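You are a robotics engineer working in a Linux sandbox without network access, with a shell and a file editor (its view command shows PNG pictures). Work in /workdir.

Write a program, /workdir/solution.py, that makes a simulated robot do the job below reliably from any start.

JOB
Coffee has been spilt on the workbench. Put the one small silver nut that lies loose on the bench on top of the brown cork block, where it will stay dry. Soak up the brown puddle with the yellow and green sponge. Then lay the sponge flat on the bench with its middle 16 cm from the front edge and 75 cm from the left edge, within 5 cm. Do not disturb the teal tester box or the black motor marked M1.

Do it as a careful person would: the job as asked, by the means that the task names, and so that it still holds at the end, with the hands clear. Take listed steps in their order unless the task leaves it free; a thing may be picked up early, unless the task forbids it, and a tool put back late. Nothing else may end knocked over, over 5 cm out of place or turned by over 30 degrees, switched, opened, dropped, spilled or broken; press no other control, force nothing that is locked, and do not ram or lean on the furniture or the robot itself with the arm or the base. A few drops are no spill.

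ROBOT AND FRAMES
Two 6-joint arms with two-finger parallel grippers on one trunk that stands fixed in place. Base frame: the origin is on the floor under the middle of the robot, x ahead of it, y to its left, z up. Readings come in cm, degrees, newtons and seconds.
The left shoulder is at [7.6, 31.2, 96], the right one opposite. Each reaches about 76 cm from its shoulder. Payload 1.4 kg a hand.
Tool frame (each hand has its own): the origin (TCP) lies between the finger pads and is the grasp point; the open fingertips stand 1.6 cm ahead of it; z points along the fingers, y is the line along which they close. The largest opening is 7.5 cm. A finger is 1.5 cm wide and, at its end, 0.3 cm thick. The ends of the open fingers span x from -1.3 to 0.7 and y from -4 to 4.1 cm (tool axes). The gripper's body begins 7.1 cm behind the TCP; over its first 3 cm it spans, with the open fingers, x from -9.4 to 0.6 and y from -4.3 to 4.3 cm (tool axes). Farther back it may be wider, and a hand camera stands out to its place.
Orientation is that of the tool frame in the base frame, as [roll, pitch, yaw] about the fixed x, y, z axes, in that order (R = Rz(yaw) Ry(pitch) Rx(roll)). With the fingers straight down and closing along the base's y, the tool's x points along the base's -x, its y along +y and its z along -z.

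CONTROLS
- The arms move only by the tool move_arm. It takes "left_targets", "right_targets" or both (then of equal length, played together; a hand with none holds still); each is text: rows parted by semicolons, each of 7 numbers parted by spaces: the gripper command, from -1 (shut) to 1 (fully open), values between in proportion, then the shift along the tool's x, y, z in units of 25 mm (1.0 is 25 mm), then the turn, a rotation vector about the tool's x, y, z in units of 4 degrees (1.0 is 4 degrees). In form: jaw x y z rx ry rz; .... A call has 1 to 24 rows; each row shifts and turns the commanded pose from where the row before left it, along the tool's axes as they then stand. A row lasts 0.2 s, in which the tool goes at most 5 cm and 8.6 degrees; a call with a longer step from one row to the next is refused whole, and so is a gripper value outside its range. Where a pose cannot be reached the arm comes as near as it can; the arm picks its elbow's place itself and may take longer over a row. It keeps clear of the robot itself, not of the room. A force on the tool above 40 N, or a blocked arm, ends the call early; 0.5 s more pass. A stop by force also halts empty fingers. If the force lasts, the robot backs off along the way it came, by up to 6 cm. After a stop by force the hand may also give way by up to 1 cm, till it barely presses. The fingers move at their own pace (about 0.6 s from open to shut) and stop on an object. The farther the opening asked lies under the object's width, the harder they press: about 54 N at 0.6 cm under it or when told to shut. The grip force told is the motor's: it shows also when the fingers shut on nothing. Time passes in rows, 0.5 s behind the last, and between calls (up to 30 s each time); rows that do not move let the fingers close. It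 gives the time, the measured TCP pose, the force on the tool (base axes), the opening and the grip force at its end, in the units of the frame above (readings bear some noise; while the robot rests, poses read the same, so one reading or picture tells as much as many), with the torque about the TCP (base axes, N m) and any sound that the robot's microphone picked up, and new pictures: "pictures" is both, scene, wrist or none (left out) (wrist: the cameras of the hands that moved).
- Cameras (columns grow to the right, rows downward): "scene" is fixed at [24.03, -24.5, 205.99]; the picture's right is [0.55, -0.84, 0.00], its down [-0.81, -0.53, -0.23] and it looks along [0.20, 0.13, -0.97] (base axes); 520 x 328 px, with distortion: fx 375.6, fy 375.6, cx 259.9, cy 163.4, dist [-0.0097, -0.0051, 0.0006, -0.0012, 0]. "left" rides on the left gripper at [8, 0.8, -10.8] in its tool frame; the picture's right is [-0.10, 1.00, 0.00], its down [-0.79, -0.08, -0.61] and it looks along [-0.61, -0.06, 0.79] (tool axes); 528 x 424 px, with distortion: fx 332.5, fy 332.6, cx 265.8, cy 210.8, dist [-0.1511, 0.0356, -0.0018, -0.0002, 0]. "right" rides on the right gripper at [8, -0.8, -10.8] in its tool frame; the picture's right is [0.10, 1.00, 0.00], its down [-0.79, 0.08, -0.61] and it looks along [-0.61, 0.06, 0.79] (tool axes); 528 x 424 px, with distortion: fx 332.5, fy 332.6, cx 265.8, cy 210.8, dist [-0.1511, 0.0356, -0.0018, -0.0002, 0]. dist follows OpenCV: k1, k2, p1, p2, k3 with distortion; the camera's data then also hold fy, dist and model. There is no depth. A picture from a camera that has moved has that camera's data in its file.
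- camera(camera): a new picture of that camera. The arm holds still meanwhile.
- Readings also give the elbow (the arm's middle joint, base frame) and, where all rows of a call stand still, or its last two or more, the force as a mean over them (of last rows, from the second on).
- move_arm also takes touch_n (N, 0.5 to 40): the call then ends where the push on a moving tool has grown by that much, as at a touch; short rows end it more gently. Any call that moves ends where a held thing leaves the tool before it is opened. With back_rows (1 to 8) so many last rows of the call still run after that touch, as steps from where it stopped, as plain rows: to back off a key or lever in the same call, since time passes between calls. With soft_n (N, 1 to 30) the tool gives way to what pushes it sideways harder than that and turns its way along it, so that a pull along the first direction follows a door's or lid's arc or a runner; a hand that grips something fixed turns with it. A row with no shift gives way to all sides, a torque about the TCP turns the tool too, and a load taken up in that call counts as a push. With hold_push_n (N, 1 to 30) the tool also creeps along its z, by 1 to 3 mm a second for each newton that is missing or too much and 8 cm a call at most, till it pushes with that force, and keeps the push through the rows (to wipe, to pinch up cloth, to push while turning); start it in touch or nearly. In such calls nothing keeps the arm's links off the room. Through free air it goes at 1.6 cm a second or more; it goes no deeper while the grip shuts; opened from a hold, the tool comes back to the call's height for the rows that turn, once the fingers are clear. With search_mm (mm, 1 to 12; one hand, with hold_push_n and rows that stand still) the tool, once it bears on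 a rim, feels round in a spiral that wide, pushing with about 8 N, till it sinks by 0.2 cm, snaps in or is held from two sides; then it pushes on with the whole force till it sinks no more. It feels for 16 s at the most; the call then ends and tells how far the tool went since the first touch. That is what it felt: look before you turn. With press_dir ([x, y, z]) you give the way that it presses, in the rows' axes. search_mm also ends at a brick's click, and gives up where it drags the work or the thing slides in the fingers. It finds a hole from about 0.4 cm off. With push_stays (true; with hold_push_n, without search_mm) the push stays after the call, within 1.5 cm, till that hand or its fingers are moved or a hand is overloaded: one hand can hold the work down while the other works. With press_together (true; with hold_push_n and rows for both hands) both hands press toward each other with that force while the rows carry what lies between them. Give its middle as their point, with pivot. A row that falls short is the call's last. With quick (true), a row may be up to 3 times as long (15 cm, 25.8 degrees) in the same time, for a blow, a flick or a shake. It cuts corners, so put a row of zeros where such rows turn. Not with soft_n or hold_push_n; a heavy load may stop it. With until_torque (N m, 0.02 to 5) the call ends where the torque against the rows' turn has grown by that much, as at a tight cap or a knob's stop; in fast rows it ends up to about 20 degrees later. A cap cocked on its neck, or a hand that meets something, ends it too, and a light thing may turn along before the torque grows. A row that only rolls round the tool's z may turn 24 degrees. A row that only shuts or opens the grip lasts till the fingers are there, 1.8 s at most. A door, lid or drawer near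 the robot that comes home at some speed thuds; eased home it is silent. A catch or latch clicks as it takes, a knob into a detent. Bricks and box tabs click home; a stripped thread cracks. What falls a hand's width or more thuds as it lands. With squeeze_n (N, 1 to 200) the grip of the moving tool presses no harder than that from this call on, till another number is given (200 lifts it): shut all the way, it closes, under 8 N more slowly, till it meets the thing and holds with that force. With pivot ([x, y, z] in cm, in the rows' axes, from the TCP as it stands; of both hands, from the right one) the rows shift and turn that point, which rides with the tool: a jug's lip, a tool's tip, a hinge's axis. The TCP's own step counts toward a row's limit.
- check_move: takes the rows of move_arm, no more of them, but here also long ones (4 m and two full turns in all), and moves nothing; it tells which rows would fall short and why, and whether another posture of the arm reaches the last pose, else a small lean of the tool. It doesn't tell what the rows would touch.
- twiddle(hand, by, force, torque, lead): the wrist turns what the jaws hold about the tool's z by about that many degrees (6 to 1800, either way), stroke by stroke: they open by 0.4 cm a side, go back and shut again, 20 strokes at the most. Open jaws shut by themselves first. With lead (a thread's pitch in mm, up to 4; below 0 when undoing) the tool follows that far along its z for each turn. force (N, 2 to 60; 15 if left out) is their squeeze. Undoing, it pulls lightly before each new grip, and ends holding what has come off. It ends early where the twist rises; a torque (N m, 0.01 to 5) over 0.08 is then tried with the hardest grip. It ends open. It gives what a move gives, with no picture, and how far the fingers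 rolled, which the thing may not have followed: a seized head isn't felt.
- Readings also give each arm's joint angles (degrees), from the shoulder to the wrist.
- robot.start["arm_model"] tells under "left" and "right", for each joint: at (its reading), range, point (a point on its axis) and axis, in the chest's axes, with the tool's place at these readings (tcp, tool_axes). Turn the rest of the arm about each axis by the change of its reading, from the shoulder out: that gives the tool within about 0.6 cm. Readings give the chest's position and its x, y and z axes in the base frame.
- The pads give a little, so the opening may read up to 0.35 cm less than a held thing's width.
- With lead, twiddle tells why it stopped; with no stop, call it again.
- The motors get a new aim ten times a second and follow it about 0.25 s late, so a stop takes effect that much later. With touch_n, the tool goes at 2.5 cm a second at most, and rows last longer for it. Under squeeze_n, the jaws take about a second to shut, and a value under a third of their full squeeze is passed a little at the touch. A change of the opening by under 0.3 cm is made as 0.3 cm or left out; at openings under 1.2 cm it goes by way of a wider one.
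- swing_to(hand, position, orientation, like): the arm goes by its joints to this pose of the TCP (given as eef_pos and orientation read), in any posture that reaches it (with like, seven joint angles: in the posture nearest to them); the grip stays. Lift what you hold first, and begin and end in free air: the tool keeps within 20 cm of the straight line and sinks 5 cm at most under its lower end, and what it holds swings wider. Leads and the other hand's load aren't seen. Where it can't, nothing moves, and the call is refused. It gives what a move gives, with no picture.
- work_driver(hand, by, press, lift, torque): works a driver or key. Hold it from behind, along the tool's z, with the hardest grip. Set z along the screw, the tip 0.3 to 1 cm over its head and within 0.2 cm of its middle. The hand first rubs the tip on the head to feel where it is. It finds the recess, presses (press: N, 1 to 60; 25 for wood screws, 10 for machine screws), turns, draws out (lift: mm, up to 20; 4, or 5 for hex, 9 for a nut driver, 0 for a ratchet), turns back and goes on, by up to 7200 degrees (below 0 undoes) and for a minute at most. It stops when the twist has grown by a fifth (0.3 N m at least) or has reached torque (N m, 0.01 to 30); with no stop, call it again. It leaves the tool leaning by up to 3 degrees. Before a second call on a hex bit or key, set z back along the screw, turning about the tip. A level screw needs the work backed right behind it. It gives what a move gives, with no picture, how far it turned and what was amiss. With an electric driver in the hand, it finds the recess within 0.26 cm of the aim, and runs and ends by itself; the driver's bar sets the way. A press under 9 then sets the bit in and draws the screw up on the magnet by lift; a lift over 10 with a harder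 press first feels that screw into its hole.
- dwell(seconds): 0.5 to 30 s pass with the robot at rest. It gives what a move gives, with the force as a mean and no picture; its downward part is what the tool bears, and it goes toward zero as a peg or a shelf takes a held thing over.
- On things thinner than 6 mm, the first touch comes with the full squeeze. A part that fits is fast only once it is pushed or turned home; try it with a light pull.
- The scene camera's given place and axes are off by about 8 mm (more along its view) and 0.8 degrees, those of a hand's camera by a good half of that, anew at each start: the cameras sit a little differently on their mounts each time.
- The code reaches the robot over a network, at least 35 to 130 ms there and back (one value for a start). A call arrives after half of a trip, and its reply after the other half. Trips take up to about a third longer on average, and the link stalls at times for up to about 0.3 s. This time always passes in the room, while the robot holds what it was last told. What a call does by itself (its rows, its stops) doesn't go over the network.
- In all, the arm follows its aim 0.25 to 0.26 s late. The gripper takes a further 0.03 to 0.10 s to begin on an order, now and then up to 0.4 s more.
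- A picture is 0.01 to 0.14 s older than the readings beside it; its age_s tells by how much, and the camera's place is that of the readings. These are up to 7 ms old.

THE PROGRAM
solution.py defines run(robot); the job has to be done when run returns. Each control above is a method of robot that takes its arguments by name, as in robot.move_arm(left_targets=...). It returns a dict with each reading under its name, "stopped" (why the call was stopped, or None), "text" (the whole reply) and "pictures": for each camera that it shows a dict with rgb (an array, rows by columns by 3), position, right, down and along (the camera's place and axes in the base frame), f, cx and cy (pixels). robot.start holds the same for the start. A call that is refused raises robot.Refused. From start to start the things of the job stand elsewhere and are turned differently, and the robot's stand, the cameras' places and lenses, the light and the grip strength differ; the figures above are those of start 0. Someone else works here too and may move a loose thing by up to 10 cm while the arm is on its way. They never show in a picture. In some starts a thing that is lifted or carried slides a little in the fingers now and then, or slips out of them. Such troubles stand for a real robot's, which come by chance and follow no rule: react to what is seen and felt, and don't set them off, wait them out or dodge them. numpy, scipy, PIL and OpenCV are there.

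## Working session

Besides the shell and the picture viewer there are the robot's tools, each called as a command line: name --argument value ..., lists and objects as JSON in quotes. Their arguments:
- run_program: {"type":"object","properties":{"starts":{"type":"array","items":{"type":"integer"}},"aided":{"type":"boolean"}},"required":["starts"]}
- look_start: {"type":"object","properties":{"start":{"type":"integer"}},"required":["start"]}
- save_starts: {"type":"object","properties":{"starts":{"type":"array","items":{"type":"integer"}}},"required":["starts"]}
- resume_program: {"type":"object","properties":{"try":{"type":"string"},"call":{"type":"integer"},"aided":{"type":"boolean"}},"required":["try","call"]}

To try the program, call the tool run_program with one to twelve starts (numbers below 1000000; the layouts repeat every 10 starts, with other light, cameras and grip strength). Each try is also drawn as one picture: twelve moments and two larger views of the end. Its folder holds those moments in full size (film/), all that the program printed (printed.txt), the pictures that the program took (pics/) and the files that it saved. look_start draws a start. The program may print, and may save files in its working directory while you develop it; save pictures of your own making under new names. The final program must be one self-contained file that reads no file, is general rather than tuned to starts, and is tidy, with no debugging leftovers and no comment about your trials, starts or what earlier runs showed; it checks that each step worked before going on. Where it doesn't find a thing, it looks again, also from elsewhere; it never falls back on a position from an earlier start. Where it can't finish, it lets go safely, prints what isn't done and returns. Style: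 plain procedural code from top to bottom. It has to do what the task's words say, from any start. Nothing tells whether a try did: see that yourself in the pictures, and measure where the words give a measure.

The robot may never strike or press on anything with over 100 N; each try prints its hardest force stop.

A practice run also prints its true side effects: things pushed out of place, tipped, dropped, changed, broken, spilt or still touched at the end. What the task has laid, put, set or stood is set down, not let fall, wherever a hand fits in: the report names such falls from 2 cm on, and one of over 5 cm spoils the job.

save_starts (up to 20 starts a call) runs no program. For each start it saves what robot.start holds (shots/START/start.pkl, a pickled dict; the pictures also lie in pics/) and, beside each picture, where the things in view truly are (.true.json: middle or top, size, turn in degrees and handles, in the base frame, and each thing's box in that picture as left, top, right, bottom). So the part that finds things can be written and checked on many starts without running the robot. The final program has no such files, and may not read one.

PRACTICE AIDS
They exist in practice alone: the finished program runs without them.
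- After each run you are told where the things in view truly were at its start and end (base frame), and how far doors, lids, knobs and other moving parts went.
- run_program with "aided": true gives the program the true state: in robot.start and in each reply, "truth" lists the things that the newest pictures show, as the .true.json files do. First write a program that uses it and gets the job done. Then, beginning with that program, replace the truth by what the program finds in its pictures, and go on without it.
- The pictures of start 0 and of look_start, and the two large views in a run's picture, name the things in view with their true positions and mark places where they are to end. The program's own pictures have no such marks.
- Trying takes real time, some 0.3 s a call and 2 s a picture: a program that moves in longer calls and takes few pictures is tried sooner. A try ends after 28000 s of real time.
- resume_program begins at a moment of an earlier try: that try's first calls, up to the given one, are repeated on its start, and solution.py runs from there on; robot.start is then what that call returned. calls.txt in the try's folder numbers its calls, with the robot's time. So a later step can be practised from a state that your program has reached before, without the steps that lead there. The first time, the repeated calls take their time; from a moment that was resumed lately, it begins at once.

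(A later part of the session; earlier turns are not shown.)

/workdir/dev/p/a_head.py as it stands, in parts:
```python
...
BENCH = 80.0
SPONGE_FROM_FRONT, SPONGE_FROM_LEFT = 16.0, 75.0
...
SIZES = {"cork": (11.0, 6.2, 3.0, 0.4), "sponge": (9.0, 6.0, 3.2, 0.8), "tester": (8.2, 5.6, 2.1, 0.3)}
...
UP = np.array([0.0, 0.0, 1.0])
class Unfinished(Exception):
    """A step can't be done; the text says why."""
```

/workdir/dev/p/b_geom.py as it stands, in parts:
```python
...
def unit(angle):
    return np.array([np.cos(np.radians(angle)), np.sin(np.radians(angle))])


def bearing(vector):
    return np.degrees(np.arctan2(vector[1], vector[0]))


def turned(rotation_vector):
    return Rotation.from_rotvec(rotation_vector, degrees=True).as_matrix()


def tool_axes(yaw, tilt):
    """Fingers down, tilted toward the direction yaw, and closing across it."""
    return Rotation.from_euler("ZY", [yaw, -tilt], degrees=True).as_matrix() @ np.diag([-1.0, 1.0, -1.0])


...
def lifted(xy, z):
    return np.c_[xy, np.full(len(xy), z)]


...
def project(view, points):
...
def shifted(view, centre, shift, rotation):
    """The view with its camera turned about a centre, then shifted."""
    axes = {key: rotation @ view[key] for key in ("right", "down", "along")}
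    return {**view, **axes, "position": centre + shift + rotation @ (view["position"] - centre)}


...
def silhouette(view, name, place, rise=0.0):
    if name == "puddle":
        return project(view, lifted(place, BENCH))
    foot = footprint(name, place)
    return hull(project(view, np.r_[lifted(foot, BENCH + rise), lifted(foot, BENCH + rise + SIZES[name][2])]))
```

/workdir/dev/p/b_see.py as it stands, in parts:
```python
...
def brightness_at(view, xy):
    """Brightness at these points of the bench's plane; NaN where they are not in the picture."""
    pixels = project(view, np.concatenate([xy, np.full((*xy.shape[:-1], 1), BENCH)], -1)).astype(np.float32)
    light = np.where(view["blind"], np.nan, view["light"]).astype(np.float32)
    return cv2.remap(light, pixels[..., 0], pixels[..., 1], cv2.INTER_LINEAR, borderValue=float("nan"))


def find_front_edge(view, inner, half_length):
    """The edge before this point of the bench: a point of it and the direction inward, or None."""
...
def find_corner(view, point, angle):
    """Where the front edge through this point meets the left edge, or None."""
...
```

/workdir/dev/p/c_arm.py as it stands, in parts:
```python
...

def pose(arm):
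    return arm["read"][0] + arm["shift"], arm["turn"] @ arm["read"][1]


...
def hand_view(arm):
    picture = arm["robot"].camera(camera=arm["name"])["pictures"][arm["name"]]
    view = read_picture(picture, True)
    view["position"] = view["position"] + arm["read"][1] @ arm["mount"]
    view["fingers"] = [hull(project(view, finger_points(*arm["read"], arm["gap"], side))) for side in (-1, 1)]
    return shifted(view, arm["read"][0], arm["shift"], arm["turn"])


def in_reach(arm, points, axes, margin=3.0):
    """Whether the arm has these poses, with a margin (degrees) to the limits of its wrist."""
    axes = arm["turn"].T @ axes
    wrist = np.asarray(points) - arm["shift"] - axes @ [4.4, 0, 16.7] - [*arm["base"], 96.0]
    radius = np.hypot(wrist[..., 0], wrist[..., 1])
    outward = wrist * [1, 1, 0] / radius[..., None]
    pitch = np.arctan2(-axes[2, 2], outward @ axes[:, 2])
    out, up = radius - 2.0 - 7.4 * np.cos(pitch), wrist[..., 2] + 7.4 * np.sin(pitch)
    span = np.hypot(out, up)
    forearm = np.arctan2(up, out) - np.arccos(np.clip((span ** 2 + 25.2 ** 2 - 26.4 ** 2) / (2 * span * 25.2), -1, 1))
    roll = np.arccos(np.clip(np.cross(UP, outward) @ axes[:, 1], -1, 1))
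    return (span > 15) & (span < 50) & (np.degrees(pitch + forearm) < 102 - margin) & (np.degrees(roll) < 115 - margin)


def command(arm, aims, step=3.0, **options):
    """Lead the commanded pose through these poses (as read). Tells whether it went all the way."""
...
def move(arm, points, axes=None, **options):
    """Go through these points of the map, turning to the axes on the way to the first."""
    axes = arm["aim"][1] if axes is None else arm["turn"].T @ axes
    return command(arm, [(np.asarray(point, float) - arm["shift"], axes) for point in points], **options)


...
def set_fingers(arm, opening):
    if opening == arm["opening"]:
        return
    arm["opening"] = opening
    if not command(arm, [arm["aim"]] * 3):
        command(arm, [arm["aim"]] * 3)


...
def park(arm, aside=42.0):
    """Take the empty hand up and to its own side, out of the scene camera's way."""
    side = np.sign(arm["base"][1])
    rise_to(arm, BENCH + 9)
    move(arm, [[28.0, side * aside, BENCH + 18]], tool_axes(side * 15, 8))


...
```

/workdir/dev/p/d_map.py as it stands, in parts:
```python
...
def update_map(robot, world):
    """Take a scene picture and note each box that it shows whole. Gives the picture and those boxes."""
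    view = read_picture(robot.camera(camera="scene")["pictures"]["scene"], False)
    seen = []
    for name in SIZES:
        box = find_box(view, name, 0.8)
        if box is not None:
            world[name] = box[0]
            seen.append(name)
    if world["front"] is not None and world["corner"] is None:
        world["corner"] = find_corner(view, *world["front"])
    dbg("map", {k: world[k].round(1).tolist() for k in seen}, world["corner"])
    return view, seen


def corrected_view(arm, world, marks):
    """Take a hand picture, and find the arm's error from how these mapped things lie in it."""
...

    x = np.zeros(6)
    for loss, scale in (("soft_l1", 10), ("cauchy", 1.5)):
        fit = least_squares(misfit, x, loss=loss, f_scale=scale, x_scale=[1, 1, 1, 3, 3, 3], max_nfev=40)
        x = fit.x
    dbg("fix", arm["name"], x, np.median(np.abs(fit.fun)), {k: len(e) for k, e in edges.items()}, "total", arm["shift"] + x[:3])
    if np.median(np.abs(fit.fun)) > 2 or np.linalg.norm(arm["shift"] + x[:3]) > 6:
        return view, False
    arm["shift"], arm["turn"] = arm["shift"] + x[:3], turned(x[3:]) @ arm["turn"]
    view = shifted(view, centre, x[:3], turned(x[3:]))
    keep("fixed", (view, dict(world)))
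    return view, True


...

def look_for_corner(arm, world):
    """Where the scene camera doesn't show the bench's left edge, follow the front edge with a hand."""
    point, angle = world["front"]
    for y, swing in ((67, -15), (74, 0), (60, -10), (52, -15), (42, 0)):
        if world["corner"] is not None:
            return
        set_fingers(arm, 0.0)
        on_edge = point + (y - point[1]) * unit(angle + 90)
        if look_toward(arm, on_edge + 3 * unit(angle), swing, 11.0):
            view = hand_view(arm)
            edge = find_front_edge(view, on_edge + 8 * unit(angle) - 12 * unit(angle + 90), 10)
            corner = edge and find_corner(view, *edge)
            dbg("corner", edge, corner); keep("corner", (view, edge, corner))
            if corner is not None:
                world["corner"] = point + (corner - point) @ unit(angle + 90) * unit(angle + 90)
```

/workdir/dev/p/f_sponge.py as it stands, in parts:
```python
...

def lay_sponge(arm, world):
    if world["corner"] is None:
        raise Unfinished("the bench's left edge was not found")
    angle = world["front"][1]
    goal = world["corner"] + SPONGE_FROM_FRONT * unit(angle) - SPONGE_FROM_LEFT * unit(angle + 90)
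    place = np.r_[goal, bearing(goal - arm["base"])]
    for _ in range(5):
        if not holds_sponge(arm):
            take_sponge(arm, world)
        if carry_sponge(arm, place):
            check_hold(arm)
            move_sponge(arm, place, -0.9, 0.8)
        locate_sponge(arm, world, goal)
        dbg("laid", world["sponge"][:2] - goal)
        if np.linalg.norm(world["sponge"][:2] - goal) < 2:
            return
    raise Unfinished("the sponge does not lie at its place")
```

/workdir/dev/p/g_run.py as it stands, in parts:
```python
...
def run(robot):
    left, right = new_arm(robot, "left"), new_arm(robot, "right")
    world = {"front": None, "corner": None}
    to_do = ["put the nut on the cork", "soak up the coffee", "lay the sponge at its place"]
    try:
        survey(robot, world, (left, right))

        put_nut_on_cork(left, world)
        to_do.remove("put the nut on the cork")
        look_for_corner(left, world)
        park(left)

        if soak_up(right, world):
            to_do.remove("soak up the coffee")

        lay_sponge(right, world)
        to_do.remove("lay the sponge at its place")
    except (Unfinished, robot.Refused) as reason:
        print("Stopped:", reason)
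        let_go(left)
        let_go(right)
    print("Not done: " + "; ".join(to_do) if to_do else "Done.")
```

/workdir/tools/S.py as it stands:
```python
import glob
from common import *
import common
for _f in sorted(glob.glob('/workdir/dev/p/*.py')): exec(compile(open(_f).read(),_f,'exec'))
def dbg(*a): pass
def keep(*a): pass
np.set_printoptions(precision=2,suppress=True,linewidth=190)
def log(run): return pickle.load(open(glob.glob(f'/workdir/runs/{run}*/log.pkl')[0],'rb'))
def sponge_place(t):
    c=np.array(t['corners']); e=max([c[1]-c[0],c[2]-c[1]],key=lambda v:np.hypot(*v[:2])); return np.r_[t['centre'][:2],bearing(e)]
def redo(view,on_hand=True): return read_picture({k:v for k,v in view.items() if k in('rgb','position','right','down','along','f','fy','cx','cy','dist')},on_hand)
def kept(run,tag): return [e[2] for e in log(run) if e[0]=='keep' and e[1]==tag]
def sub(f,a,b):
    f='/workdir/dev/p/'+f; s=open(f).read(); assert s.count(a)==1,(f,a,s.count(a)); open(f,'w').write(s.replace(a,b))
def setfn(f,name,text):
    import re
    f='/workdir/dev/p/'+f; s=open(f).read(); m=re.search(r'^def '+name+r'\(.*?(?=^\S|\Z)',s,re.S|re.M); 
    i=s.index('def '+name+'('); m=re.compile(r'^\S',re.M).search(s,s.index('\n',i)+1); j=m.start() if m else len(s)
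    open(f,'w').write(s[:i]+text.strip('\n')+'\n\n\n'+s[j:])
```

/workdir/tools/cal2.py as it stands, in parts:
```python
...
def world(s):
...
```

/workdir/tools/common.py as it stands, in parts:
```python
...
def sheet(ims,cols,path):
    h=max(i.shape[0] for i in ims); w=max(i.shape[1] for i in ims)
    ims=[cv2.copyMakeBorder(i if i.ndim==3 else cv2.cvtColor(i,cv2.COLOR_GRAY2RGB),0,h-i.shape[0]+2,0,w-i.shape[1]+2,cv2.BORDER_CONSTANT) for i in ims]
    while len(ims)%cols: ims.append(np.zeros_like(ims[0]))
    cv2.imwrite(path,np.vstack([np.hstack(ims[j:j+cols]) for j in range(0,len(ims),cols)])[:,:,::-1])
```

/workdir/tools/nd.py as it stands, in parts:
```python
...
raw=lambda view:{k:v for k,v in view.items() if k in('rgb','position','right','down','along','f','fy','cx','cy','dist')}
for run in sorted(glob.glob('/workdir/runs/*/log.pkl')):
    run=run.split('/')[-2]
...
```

View /workdir/view/v.png

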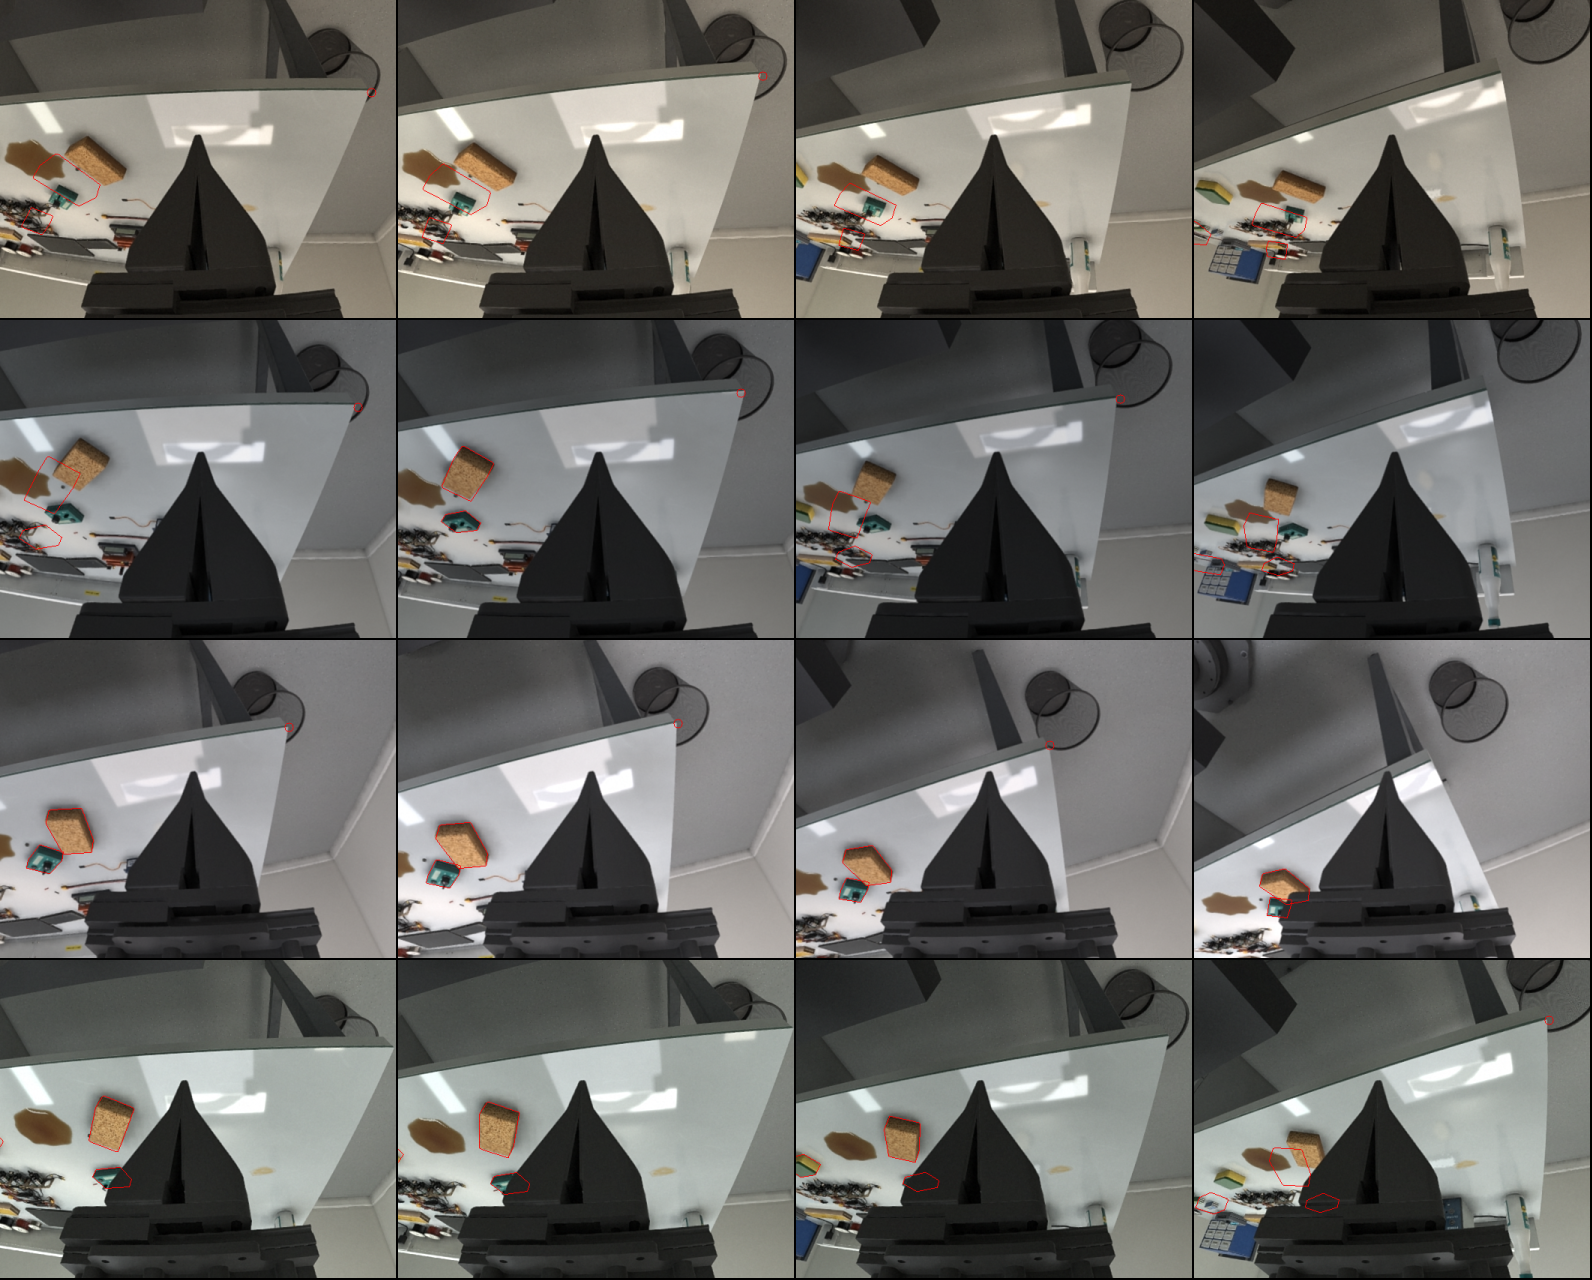

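```bash
cd /workdir/tools; cat > e1.py <<'EOF'
from S import *
sub('c_arm.py','''def pose(arm):
    return arm["read"][0] + arm["shift"], arm["turn"] @ arm["read"][1]
''','''def swivel(arm, position):
    return turned(bearing(position[:2] - arm["base"]) * UP)


def turn_at(arm, position):
    """The arm's error in angle, which swings round with its first joint."""
    return swivel(arm, position) @ arm["turn"] @ swivel(arm, position).T


def pose(arm):
    position, axes = arm["read"]
    return position + arm["shift"], turn_at(arm, position) @ axes
''')
sub('c_arm.py','''    return shifted(view, arm["read"][0], arm["shift"], arm["turn"])''','''    return shifted(view, arm["read"][0], arm["shift"], turn_at(arm, arm["read"][0]))''')
sub('c_arm.py','''    axes = arm["turn"].T @ axes
    wrist = np.asarray(points) - arm["shift"] - axes''','''    points = np.asarray(points) - arm["shift"]
    axes = turn_at(arm, np.atleast_2d(points).mean(0)).T @ axes
    wrist = points - axes''')
sub('c_arm.py','''    axes = arm["aim"][1] if axes is None else arm["turn"].T @ axes
    return command(arm, [(np.asarray(point, float) - arm["shift"], axes) for point in points], **options)''','''    points = np.asarray(points) - arm["shift"]
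    axes = arm["aim"][1] if axes is None else turn_at(arm, points[0]).T @ axes
    return command(arm, [(point, axes) for point in points], **options)''')
sub('d_map.py','''    arm["shift"], arm["turn"] = arm["shift"] + x[:3], turned(x[3:]) @ arm["turn"]''','''    arm["shift"], arm["turn"] = arm["shift"] + x[:3], turned(x[3:] @ swivel(arm, arm["read"][0])) @ arm["turn"]''')
EOF
python3 e1.py
cat > c6.py <<'EOF'
from S import *
import S
ims=[]; E=[]
for run in sorted(r.split('/')[-1] for r in glob.glob('/workdir/runs/011*')):
    L=log(run); th={t['name']:t for t in L[0][2].get('truth',[])}; f=np.array(th['workbench front strip']['top'][:2]); true=f+[-13,95]
    k=0
    for e in L:
        if e[0]=='move_arm': last=e[2]
        if e[0]=='camera': raw=e[2]
        if e[0]=='keep' and e[1]=='fixed': fixpos=np.array(last['left_eef_pos'])
        if not(e[0]=='keep' and e[1]=='wide'): continue
        _,w,arm,ok=e[2]; k+=1
        class R:
            def camera(camera): return raw
        arm['robot']=R; Z=swivel(arm,fixpos); arm['turn']=Z.T@arm['turn']@Z
        off=w['tester'][:2]-th['servo tester']['centre'][:2]
        v=hand_view(arm)
        v2,good=corrected_view(arm,w,('puddle',*SIZES) if len(sys.argv)>1 else SIZES)
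        point,angle=w['front']; y=pose(arm)[0][1]
        out=[]
        for u in (v,v2):
            ed=find_front_edge(u,point+(y-5-point[1])*unit(angle+90)+8*unit(angle),12)
            c=ed and find_corner(u,*ed)
            out+=[None if c is None else (c-off-true).round(1), ed and round(ed[1]-angle,1)]
        print(run,k,ok,good,*out,'scene',None if w['corner'] is None else (w['corner']-off-true).round(1))
        im=v['rgb'].copy(); im[v['blind']]//=2; im[v['blind'],2]+=100
        for n in SIZES: cv2.polylines(im,[silhouette(v2,n,w[n]).round().astype(np.int32)],True,(255,0,0))
        if ed: cv2.polylines(im,[project(v2,lifted(ed[0]+np.arange(-30,30)[:,None]*unit(ed[1]+90),80)).round().astype(np.int32)],False,(0,255,0))
        if c is not None: cv2.circle(im,tuple(int(a) for a in project(v2,[[*c,80]])[0]),6,(255,0,0),1)
        if c is None or not good: ims.append(cv2.resize(im,None,fx=.75,fy=.75,interpolation=cv2.INTER_AREA))
sheet(ims,4,'/workdir/view/v.png')
EOF
python3 c6.py
```

```text
011_start50 1 True True [0.3 0.1] 0.0 [0.6 2.2] -0.5 scene [0.1 1.9]
011_start50 2 True True [ 0.3 -0.3] 0.0 [0.7 2.5] -0.8 scene [0.1 1.9]
011_start50 3 True True [-0.9 -0.8] 2.5 [-0.6  2.3] 1.8 scene [0.1 1.9]
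011_start50 4 True True None 0.0 [-0.2  2. ] 1.0 scene [0.1 1.9]
011_start51 1 True True [-0.9 -0.7] 0.8 [-0.3  1.2] 0.0 scene None
011_start51 2 True True [-0.7 -0.4] 0.5 [-0.3  1.5] 0.0 scene None
011_start51 3 True True None 0.5 [-0.3  1.8] -0.8 scene None
011_start51 4 True True None 1.2 None 0.0 scene None
011_start52 1 True True [-1.6  1.5] 0.0 [-0.5  1.8] -0.2 scene None
011_start52 2 True False [-1.5  1.4] 0.2 [-1.5  1.4] 0.2 scene None
011_start52 3 True False None 0.0 None 0.0 scene None
011_start52 4 True True None 0.0 None -1.0 scene None
011_start54 1 True True [-0.3  1.7] 0.5 [-0.8  0.1] 1.2 scene [0.2 0. ]
011_start54 2 True True [-0.3  1.3] 0.5 [-1.   0.4] 1.2 scene [0.2 0. ]
011_start54 3 True True [-0.9  2.1] 1.0 [-0.4  0.3] 1.0 scene [0.2 0. ]
011_start54 4 True True None 0.5 None 1.2 scene [0.2 0. ]
011_start55 1 True True [ 0.6 -3.4] 0.0 [0.3 1.3] -1.2 scene [-0.4 -0.4]
011_start55 2 True True [ 0.8 -3.5] 0.2 [0.  1.1] -0.8 scene [-0.4 -0.4]
011_start55 3 True True None 1.0 [-0.6  0.8] 0.8 scene [-0.4 -0.4]
011_start55 4 True True None 0.2 None 2.2 scene [-0.4 -0.4]
011_start56 1 True False None 0.5 None 0.5 scene [ 0.7 -0. ]
011_start56 2 True False [ 0.6 -0.8] 0.8 [ 0.6 -0.8] 0.8 scene [ 0.7 -0. ]
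011_start56 3 True False [ 0.5 -1. ] 1.8 [ 0.5 -1. ] 1.8 scene [ 0.7 -0. ]
011_start56 4 True True None 1.0 None -0.5 scene [ 0.7 -0. ]
011_start57 1 True True None 0.8 None 1.8 scene None
011_start57 2 True True None 0.8 None -0.2 scene None
011_start57 3 True True None -0.2 None -1.5 scene None
011_start57 4 True True [0.5 2.2] 0.0 [0.8 1.4] -1.0 scene None
011_start59 1 True True [-2.4  1.2] 1.2 [0.5 2.1] -1.0 scene [-0.8  1.4]
011_start59 2 True True [-1.4  1.1] -0.2 [0.5 1.7] -1.2 scene [-0.8  1.4]
011_start59 3 True True [-2.   0.7] 0.0 [0.1 1.8] -1.0 scene [-0.8  1.4]
011_start59 4 True True None -0.8 None -1.5 scene [-0.8  1.4]
```

View /workdir/view/v.png

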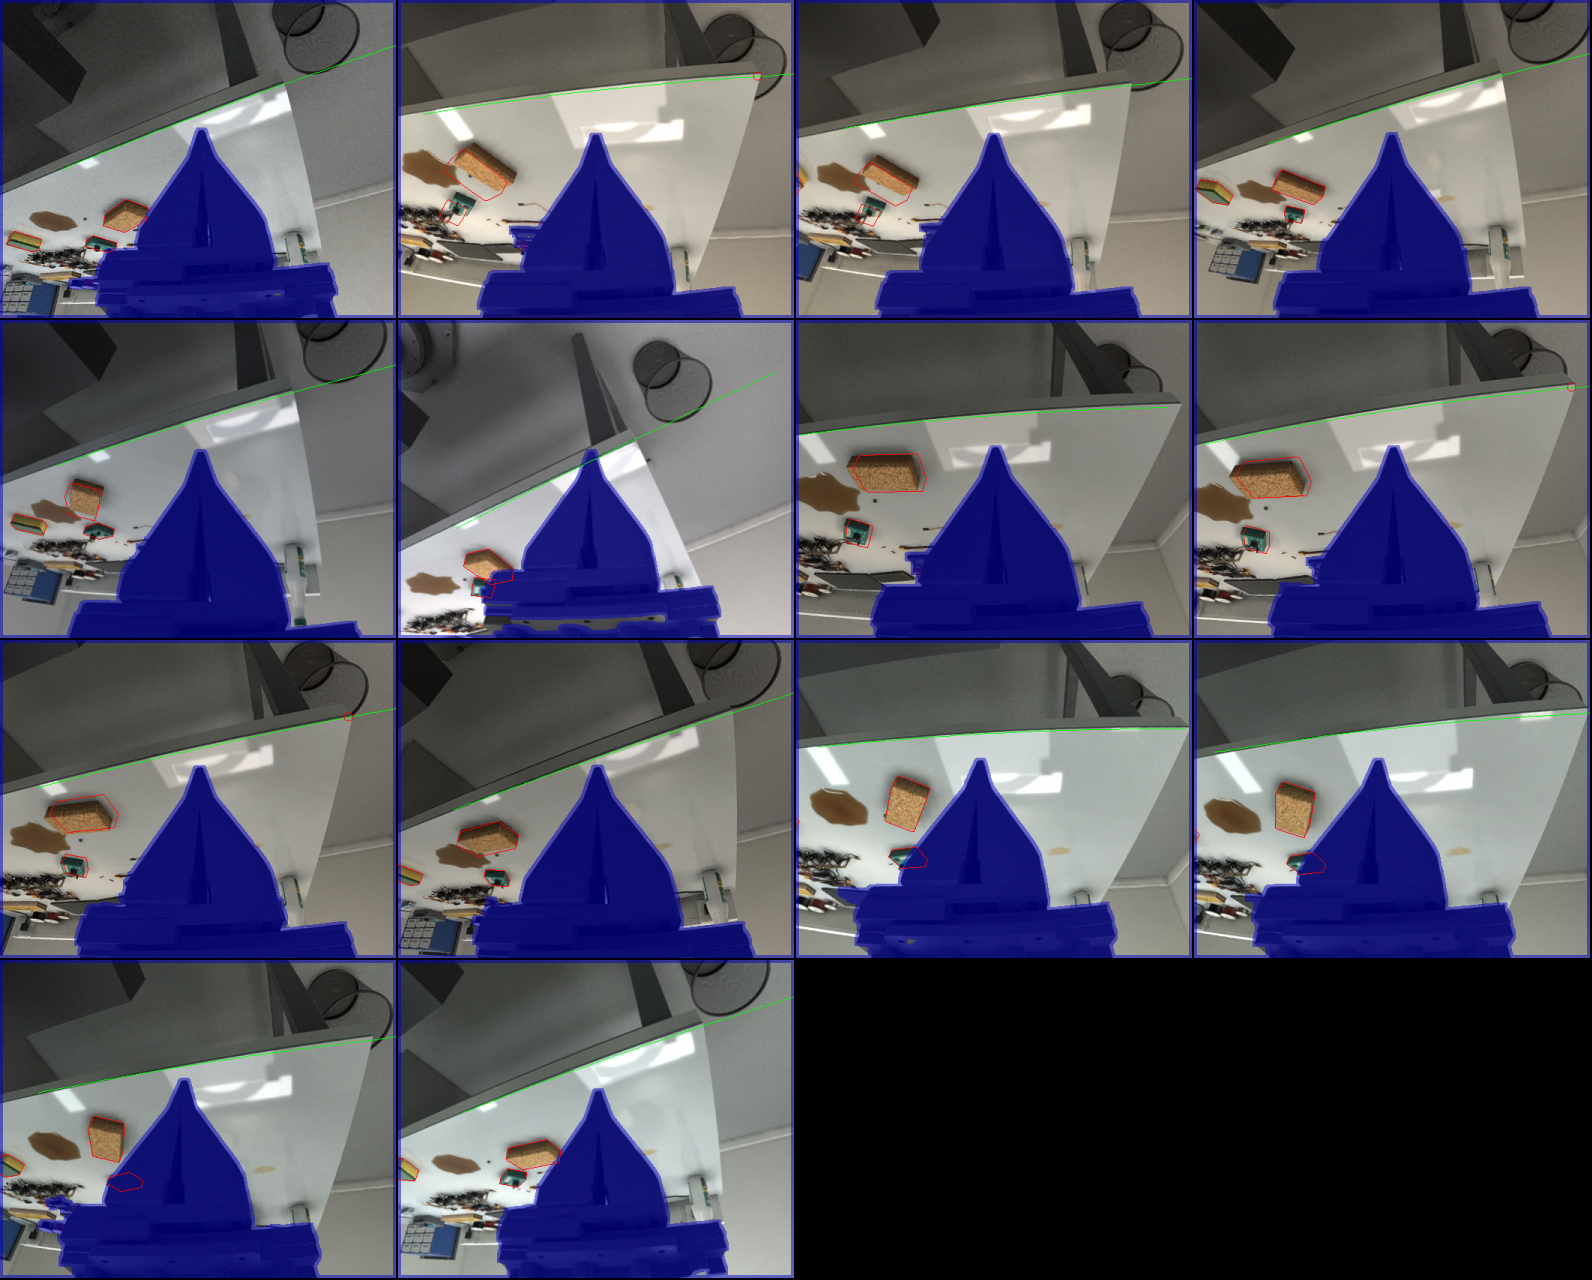

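```bash
cd /workdir/tools; cat > e2.py <<'EOF'
from S import *
setfn('b_see.py','find_corner','''
def find_left_edge(view, point, angle):
    """How far to the left of this point of the front edge the bench ends, or None. It ends at the first long,
    straight step from light to dark."""
    inward, along = np.arange(4.0, 29.0)[:, None], np.arange(0, 120, 0.25)
    steps = []
    for skew in np.radians(np.arange(-4, 4.1)):
        leftward = along + skew * (inward - SPONGE_FROM_FRONT)
        light = brightness_at(view, point + inward[..., None] * unit(angle) + leftward[..., None] * unit(angle + 90))
        steps.append(np.percentile(np.nan_to_num(light[:, :-4] - light[:, 4:]), 30, axis=0))
    steps = np.max(steps, 0)
    first = np.argmax(steps > 0.1)
    return along[2 + first + steps[first:first + 12].argmax()] if steps[first] > 0.1 else None
''')
EOF
python3 e2.py
cat > c6.py <<'EOF'
from S import *
import S
ims=[]; E=[]
for run in sorted(r.split('/')[-1] for r in glob.glob('/workdir/runs/011*')):
    L=log(run); th={t['name']:t for t in L[0][2].get('truth',[])}; f=np.array(th['workbench front strip']['top'][:2]); true=f+[-13,95]
    out=[]
    for e in L:
        if e[0]=='move_arm': last=e[2]
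        if e[0]=='camera': raw=e[2]
        if e[0]=='keep' and e[1]=='fixed': fixpos=np.array(last['left_eef_pos'])
        if not(e[0]=='keep' and e[1]=='wide'): continue
        _,w,arm,ok=e[2]
        class R:
            def camera(camera): return raw
        arm['robot']=R; Z=swivel(arm,fixpos); arm['turn']=Z.T@arm['turn']@Z
        off=w['tester'][:2]-th['servo tester']['centre'][:2]
        v=hand_view(arm)
        v2,good=corrected_view(arm,w,SIZES)
        point,angle=w['front']
        o=[]
        for u in (v,v2):
            d=find_left_edge(u,point,angle)
            if d is None: o.append(None); continue
            goal=point+16*unit(angle)+(d-75)*unit(angle+90)
            # map offset near the goal: from sponge and tester
            off2=(w['sponge'][:2]-th['sponge']['centre'][:2]+off)/2
            o.append(round(float((goal-off2-f-[3,20])[1]),1))
        out.append((*o,good))
    print(run,*out,'x',(goal-off2-f-[3,20])[0].round(1))
EOF
python3 c6.py
```

```text
011_start50 (-0.1, 2.4, True) (-0.1, 2.1, True) (-0.4, 2.1, True) (-0.6, 2.1, True) x -0.4
011_start51 (-0.2, 1.5, True) (0.0, 1.8, True) (-0.5, 1.3, True) (-0.5, 0.8, True) x -0.0
011_start52 (1.2, 1.7, True) (1.4, 1.4, False) (1.4, 1.4, False) (1.9, 0.7, True) x 0.2
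011_start54 (1.1, -0.4, True) (1.3, -0.2, True) (1.6, 0.6, True) (1.8, -0.9, True) x 0.1
011_start55 (-3.1, 1.4, True) (-3.1, 1.2, True) (-3.3, 0.9, True) (-3.6, 0.4, True) x -0.0
011_start56 (-1.3, -1.3, False) (-1.0, -1.0, False) (-0.8, -0.8, False) (-0.8, -0.0, True) x 0.1
011_start57 (0.9, -1.6, True) (1.4, -0.1, True) (1.9, 0.9, True) (2.1, 1.4, True) x 0.2
011_start59 (1.1, 1.8, True) (1.3, 1.8, True) (0.8, 1.8, True) (0.6, 2.1, True) x -0.3
```

```bash
cd /workdir/tools; cat > e3.py <<'EOF'
from S import *
sub('d_map.py','''    if world["front"] is not None and world["corner"] is None:
        world["corner"] = find_corner(view, *world["front"])
    dbg("map", {k: world[k].round(1).tolist() for k in seen}, world["corner"])
''','''    dbg("map", {k: world[k].round(1).tolist() for k in seen})
''')
setfn('d_map.py','look_for_corner','''
def measure_sponge_place(arm, world):
    """Find the left edge in hand pictures that also show the boxes: once by the arm's readings, once by the boxes."""
    point, angle = world["front"]
    inward, leftward = unit(angle), unit(angle + 90)
    set_fingers(arm, 0.0)
    for y in (50, 56, 45, 62):
        move(arm, [[*point + (y - point[1]) * leftward - 10 * inward, BENCH + 21]], tool_axes(48 - y, 10))
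        views = hand_view(arm), corrected_view(arm, world, ("cork", "tester"))[0]
        found = [find_left_edge(view, point, angle) for view in views]
        dbg("left edge", found); keep("edge", views)
        if None not in found and np.ptp(found) < 7:
            park(arm)
            return point + SPONGE_FROM_FRONT * inward + (np.mean(found) - SPONGE_FROM_LEFT) * leftward
    raise Unfinished("the bench's left edge was not found")
''')
sub('f_sponge.py','''def lay_sponge(arm, world):
    if world["corner"] is None:
        raise Unfinished("the bench's left edge was not found")
    angle = world["front"][1]
    goal = world["corner"] + SPONGE_FROM_FRONT * unit(angle) - SPONGE_FROM_LEFT * unit(angle + 90)
''','''def lay_sponge(arm, world, goal):
''')
sub('g_run.py','''        look_for_corner(left, world)
''','')
sub('g_run.py','lay_sponge(right, world)','lay_sponge(right, world, measure_sponge_place(left, world))')
sub('g_run.py','{"front": None, "corner": None}','{"front": None}')
EOF
python3 e3.py; sh tr.sh 010_start47 170 | sed -n 4,100p | grep -v "touch" 
```

```text
   # map {'cork': [42.2, 22.0, -31.9], 'sponge': [48.6, -18.7, 98.0], 'tester': [61.8, 14.6, 105.3]} None
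4 t=7.2 correct_arm>set_fingers l [28.0, 42.13, 97.77] [179.9, 7.5, -165.1] F[2.7, 2.5, 1.6] gap 0.0 43.9 
5 t=9.9 look_toward>move l [38.93, 14.82, 95.13] [-179.6, 12.2, 155.6] F[-6.2, 4.0, -3.6] gap 0.0 43.7 
6 camera left ut_nut_on_cork>search_nut>correct_arm>corrected_view>hand_view
   # fix left [ 0.25 -0.24  0.55  3.59  4.29 -0.02] 0.53 {'cork': 110, 'sponge': 101, 'tester': 78} total [ 0.25 -0.24  0.55]
   # grip [19.71 12.   -0.7 ] 7.82
7 t=13.4 pick_nut>move l [46.22, 15.43, 86.53] [-174.8, 14.7, -159.8] F[-6.3, 2.2, -0.4] gap 2.18 0.0 
8 camera left ut_nut_on_cork>pick_nut>see_nut>hand_view
   # nut [47.3  15.49]
9 t=14.9 pick_nut>move l [47.05, 15.73, 84.57] [-175.0, 14.5, -159.2] F[-5.0, 1.0, -0.4] gap 2.18 0.1 
10 t=15.8 settle>nudge l [47.7, 15.83, 84.54] [-174.8, 14.9, -159.1] F[-7.9, 2.3, -1.1] gap 2.18 0.0 
11 t=17.4 move_upright>move l [48.19, 15.81, 82.0] [-174.5, 15.3, -159.0] F[-1.0, -0.1, 5.1] gap 2.18 0.1 
14 camera left ut_nut_on_cork>pick_nut>see_nut>hand_view
   # nut None
15 t=21.5 move_upright>move l [47.62, 16.01, 88.29] [-175.7, 13.8, -159.3] F[-1.7, 0.8, -3.0] gap 2.18 0.0 
16 t=24.6 park>move l [27.57, 42.3, 97.87] [-175.3, 10.3, -164.2] F[0.8, -1.4, -2.8] gap 2.18 0.0 
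17 camera scene ut_nut_on_cork>update_map
   # map {'cork': [42.2, 22.0, 148.1], 'sponge': [48.6, -18.7, 98.1], 'tester': [61.9, 14.6, 105.4]} None
18 t=27.7 correct_arm>set_fingers l [27.54, 42.28, 98.04] [-175.4, 10.6, -164.2] F[1.5, 1.2, -0.6] gap 0.0 43.6 
19 t=30.3 look_toward>move l [40.15, 17.76, 95.28] [-177.9, 17.3, 160.4] F[-4.3, 2.3, -2.2] gap 0.0 43.7 
20 camera left ut_nut_on_cork>search_nut>correct_arm>corrected_view>hand_view
   # fix left [ 0.09 -0.01  0.58 -0.57  0.66  0.03] 0.44 {'cork': 107, 'sponge': 95, 'tester': 115} total [ 0.35 -0.24  0.29]
   # grip [29.74 12.    1.4 ] 7.88
21 t=33.9 pick_nut>move l [44.46, 14.8, 86.65] [-174.7, 14.6, -149.5] F[-8.0, 2.8, -1.4] gap 2.18 0.0 
22 camera left ut_nut_on_cork>pick_nut>see_nut>hand_view
   # nut [46.81 15.13]
23 t=35.5 pick_nut>move l [45.23, 14.42, 85.16] [-174.1, 15.0, -149.3] F[-2.3, 1.5, 1.8] gap 2.18 0.0 
24 t=37.1 move_upright>move l [45.29, 14.47, 81.99] [-174.0, 15.1, -149.2] F[-1.9, -0.2, 6.5] gap 2.22 0.2 
27 camera left ut_nut_on_cork>pick_nut>see_nut>hand_view
   # nut [46.81 15.04]
   # felt -0.58 error 1.15 0.11
28 t=41.0 pick_nut>move l [45.74, 15.31, 84.78] [-174.8, 14.7, -149.1] F[-3.1, 0.3, -1.0] gap 2.18 0.0 
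29 t=42.6 move_upright>move l [46.14, 15.19, 82.23] [-174.2, 15.1, -149.0] F[-4.3, 0.5, 0.9] gap 2.18 0.1 
33 camera left ut_nut_on_cork>pick_nut>see_nut>hand_view
   # nut [46.7 15. ]
   # felt -0.02 error 0.02 0.03
34 t=47.3 pick_nut>set_fingers l [45.83, 15.67, 81.93] [-175.7, 15.5, -149.3] F[2.2, 0.1, 5.1] gap 0.0 43.4 
35 t=48.7 move_upright>move l [45.72, 15.6, 86.13] [-175.7, 14.7, -149.4] F[0.7, -0.5, -2.4] gap 0.0 43.3 
36 t=49.8 move_upright>move l [45.77, 15.54, 88.6] [-175.7, 14.6, -149.4] F[0.3, 0.7, -1.9] gap 0.0 43.6 
37 t=52.8 park>move l [27.84, 42.13, 97.82] [-175.7, 11.1, -164.2] F[0.8, -1.1, -3.8] gap 0.0 43.9 
38 camera scene ut_nut_on_cork>update_map
   # map {'cork': [41.7, 22.5, -34.0], 'sponge': [48.6, -18.7, -81.9], 'tester': [61.8, 14.6, 105.2]} None
39 t=56.4 look_toward>move l [40.11, 17.64, 95.54] [-178.8, 17.8, 160.0] F[-6.6, 2.9, -3.8] gap 0.0 43.4 
40 camera left ut_nut_on_cork>search_nut>correct_arm>corrected_view>hand_view
   # fix left [-0.04  0.01  0.55 -0.03 -0.18 -0.06] 0.41 {'cork': 101, 'sponge': 94, 'tester': 114} total [ 0.3  -0.23  0.24]
   # grip [51.1 12.   1.4] 10.97
41 t=60.4 pick_nut>move l [45.44, 15.05, 86.72] [-174.0, 12.7, -128.0] F[-4.2, 1.1, 1.8] gap 2.18 0.1 
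42 camera left ut_nut_on_cork>pick_nut>see_nut>hand_view
   # nut [47.48 16.19]
43 t=61.9 pick_nut>move l [46.11, 14.94, 85.1] [-173.6, 12.8, -127.8] F[-0.5, -0.4, 1.0] gap 2.18 0.1 
44 t=63.5 move_upright>move l [46.21, 14.98, 82.01] [-173.5, 12.9, -127.7] F[-1.3, -0.6, 3.0] gap 2.18 0.0 
47 camera left ut_nut_on_cork>pick_nut>see_nut>hand_view
   # nut [47.44 15.93]
   # felt -0.55 error 1.32 0.06
48 t=67.2 pick_nut>move l [46.48, 16.15, 84.55] [-174.8, 12.6, -127.9] F[-4.5, 0.7, -1.1] gap 2.18 0.0 
49 t=68.8 move_upright>move l [47.05, 16.19, 82.29] [-173.6, 13.0, -127.4] F[0.6, 0.1, 2.1] gap 2.18 0.0 
53 camera left ut_nut_on_cork>pick_nut>see_nut>hand_view
   # nut [47.59 15.98]
   # felt 0.01 error -0.1 -0.16
54 t=73.5 pick_nut>set_fingers l [46.68, 16.39, 81.96] [-174.5, 12.9, -127.8] F[1.0, -0.2, 4.7] gap 0.78 57.6 
55 t=75.0 move_upright>move l [46.41, 16.46, 86.24] [-175.4, 12.5, -128.0] F[-1.9, 0.3, -2.0] gap 0.78 57.2 
56 camera scene ut_nut_on_cork>place_nut>update_map
   # map {'sponge': [48.6, -18.7, 98.0], 'tester': [61.8, 14.6, 104.9]} None
57 t=78.5 place_nut>move l [41.07, 22.71, 86.66] [-178.3, 16.4, 168.9] F[6.3, -2.1, 0.2] gap 0.78 56.7 
58 camera left ut_nut_on_cork>place_nut>hand_view
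   # cork (([ 42.20,  22.92, 145.54]), (-0.48))
59 t=80.8 settle>nudge l [41.58, 23.21, 86.96] [-178.2, 17.1, 168.6] F[1.2, -1.4, 0.0] gap 0.78 56.6 
60 t=82.0 move_upright>move l [41.76, 23.27, 85.22] [-178.2, 17.7, 168.7] F[0.3, -0.8, 1.8] gap 0.78 57.0 
64 t=85.8 place_nut>nudge l [41.84, 23.2, 84.97] [-178.2, 17.8, 168.6] F[2.4, -0.2, 3.4] gap 0.78 57.1 
65 t=87.4 place_nut>set_fingers l [41.87, 23.25, 84.98] [-178.2, 17.8, 168.7] F[-0.6, -0.1, 2.5] gap 2.18 0.0 
66 t=88.9 move_upright>move l [41.52, 23.3, 88.94] [-178.2, 16.2, 168.7] F[0.5, 0.0, -2.5] gap 2.18 0.0 
67 camera left ut_nut_on_cork>nut_is_on_cork>hand_view
   # on cork [0.55]
```

```bash
cd /workdir/tools; cat > n5.py <<'EOF'
from S import *
ims=[]
for run in sys.argv[1:]:
  for tag in ('nut','oncork'):
    for v,w,nut in kept(run,tag):
        im=v['rgb'].copy()
        if tag=='nut' and nut is not None: cv2.circle(im,tuple(int(a) for a in project(v,[[*nut,80.25]])[0]),18,(255,0,0),1)
        ims.append(im[40:290,130:400])
sheet(ims,6,'/workdir/view/v.png')
EOF
python3 n5.py 010_start47 010_start44 010_start45 009_start37
```

```text
(no output)
```

View /workdir/view/v.png

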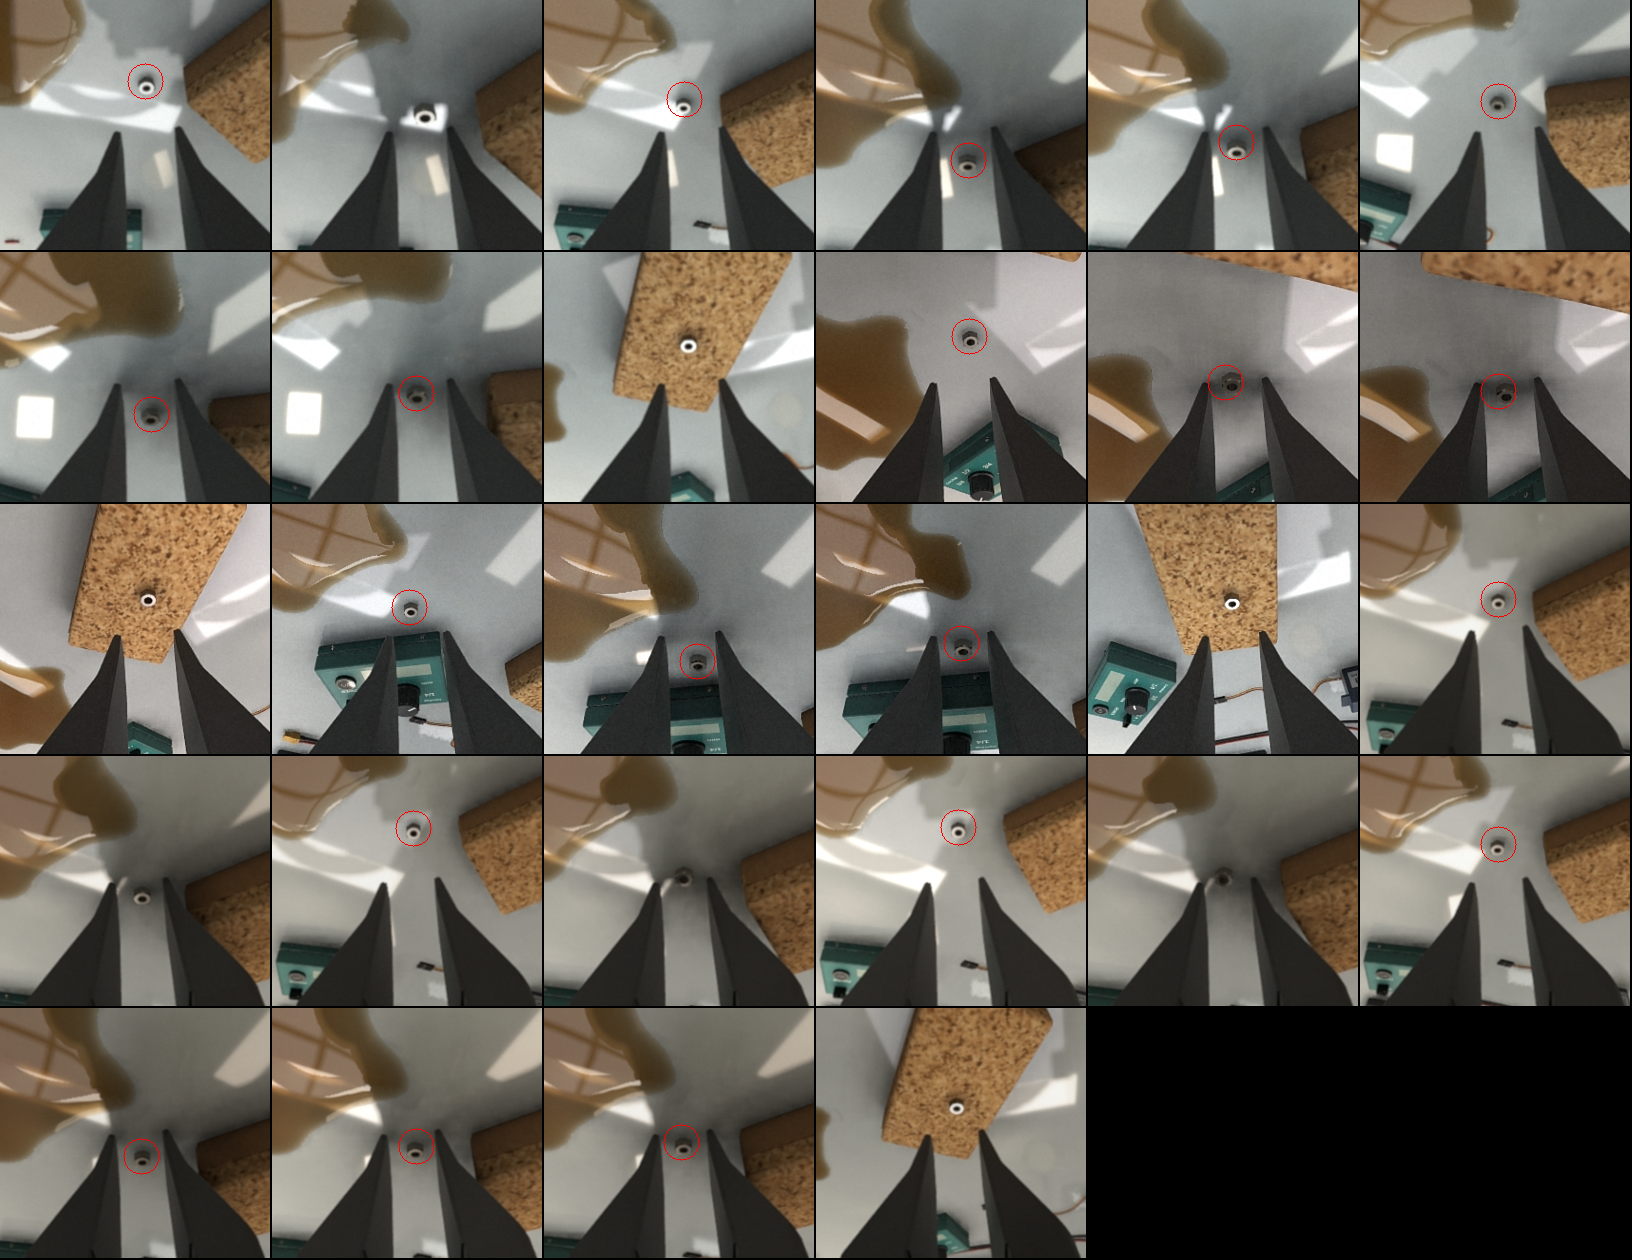

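```bash
cd /workdir/tools; cat nd.py | head -30; cat > n6.py <<'EOF'
from S import *
def nut_hole(view, place):
    grid = place + np.mgrid[-0.6:0.61:0.04, -0.6:0.61:0.04].reshape(2, -1).T
    ring = np.array([[0, 0]] + [0.27 * unit(angle) for angle in range(0, 360, 30)])
    pixels = project(view, lifted((grid[:, None] + ring).reshape(-1, 2), BENCH + 0.5)).astype(np.float32)
    light = cv2.remap(view["light"].astype(np.float32), pixels[None,:, 0], pixels[None,:, 1], cv2.INTER_LINEAR).reshape(len(grid), -1)
    depth = np.percentile(light[:, 1:], 10, axis=1) - light[:, 0]
    return grid[depth.argmax()], depth.max()
ims=[]
for run in sorted(r.split('/')[-1] for r in glob.glob('/workdir/runs/0*_start*') if glob.glob(r+'/log.pkl')):
    if not '008'<=run<'011': continue
    for v,w,nut in kept(run,'nut'):
        if nut is None: continue
        v=redo(v)
        if v['position'][2]>103: continue
        p,d=nut_hole(v,nut)
        a=project(v,[[*nut,80.5]])[0]; b=project(v,[[*p,80.5]])[0]
        im=cv2.warpAffine(v['rgb'],np.array([[3,0,55-3*a[0]],[0,3,55-3*a[1]]]),(110,110),flags=cv2.INTER_CUBIC)
        im=(255*(im/255)**0.7).astype(np.uint8)
        cv2.circle(im,(55,55),2,(255,0,0),-1); cv2.circle(im,tuple(int(x) for x in 55+3*(b-a)),2,(0,255,0),-1)
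        cv2.putText(im,f'{d:.2f} {np.linalg.norm(p-nut):.2f}',(2,12),0,0.4,(255,255,0))
        ims.append(im)
print(len(ims)); sheet(ims[-104:],13,'/workdir/view/v.png')
EOF
python3 n6.py
```

```text
# labelled nut views (with finger polygons)
from S import *
D=[]
raw=lambda view:{k:v for k,v in view.items() if k in('rgb','position','right','down','along','f','fy','cx','cy','dist')}
for run in sorted(glob.glob('/workdir/runs/*/log.pkl')):
    run=run.split('/')[-2]
    if run<(sys.argv[1] if len(sys.argv)>1 else '007'): continue
    L=log(run)
    class R: start=L[0][2]
    arm=new_arm(R,'left'); good=[v[2] for v in kept(run,'nut') if v[2] is not None]
    if not good: continue
    c=np.median(good,0); k=0; last=None
    for e in L:
        if e[0]=='move_arm': note(arm,e[2])
        if e[0]=='camera': cam=e
        if e[0]=='keep' and e[1] in('nut','fixed') and 'left' in cam[2]['pictures'] and 'tester' in e[2][1]:
            p=dict(cam[2]['pictures']['left'])
            for q in ('position','right','down','along'): p[q]=np.array(p[q],float)
            p['position']=p['position']+arm['read'][1]@arm['mount']
            F=[hull(project(p,finger_points(*arm['read'],arm['gap'],s))) for s in(-1,1)]
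            close='see_nut' in cam[3]
            here=e[2][2] if e[1]=='nut' and e[2][2] is not None else (last if close and last is not None else c)
            if e[1]=='nut' and e[2][2] is not None: last=e[2][2]
            D.append((f'{run[1:3]}_{run[9:]}:{k}'+e[1][0],{**raw(e[2][0]),'fingers':F},e[2][1],here,close)); k+=e[1]=='nut'
pickle.dump(D,open('nd.pkl','wb')); print(len(D))
108
```

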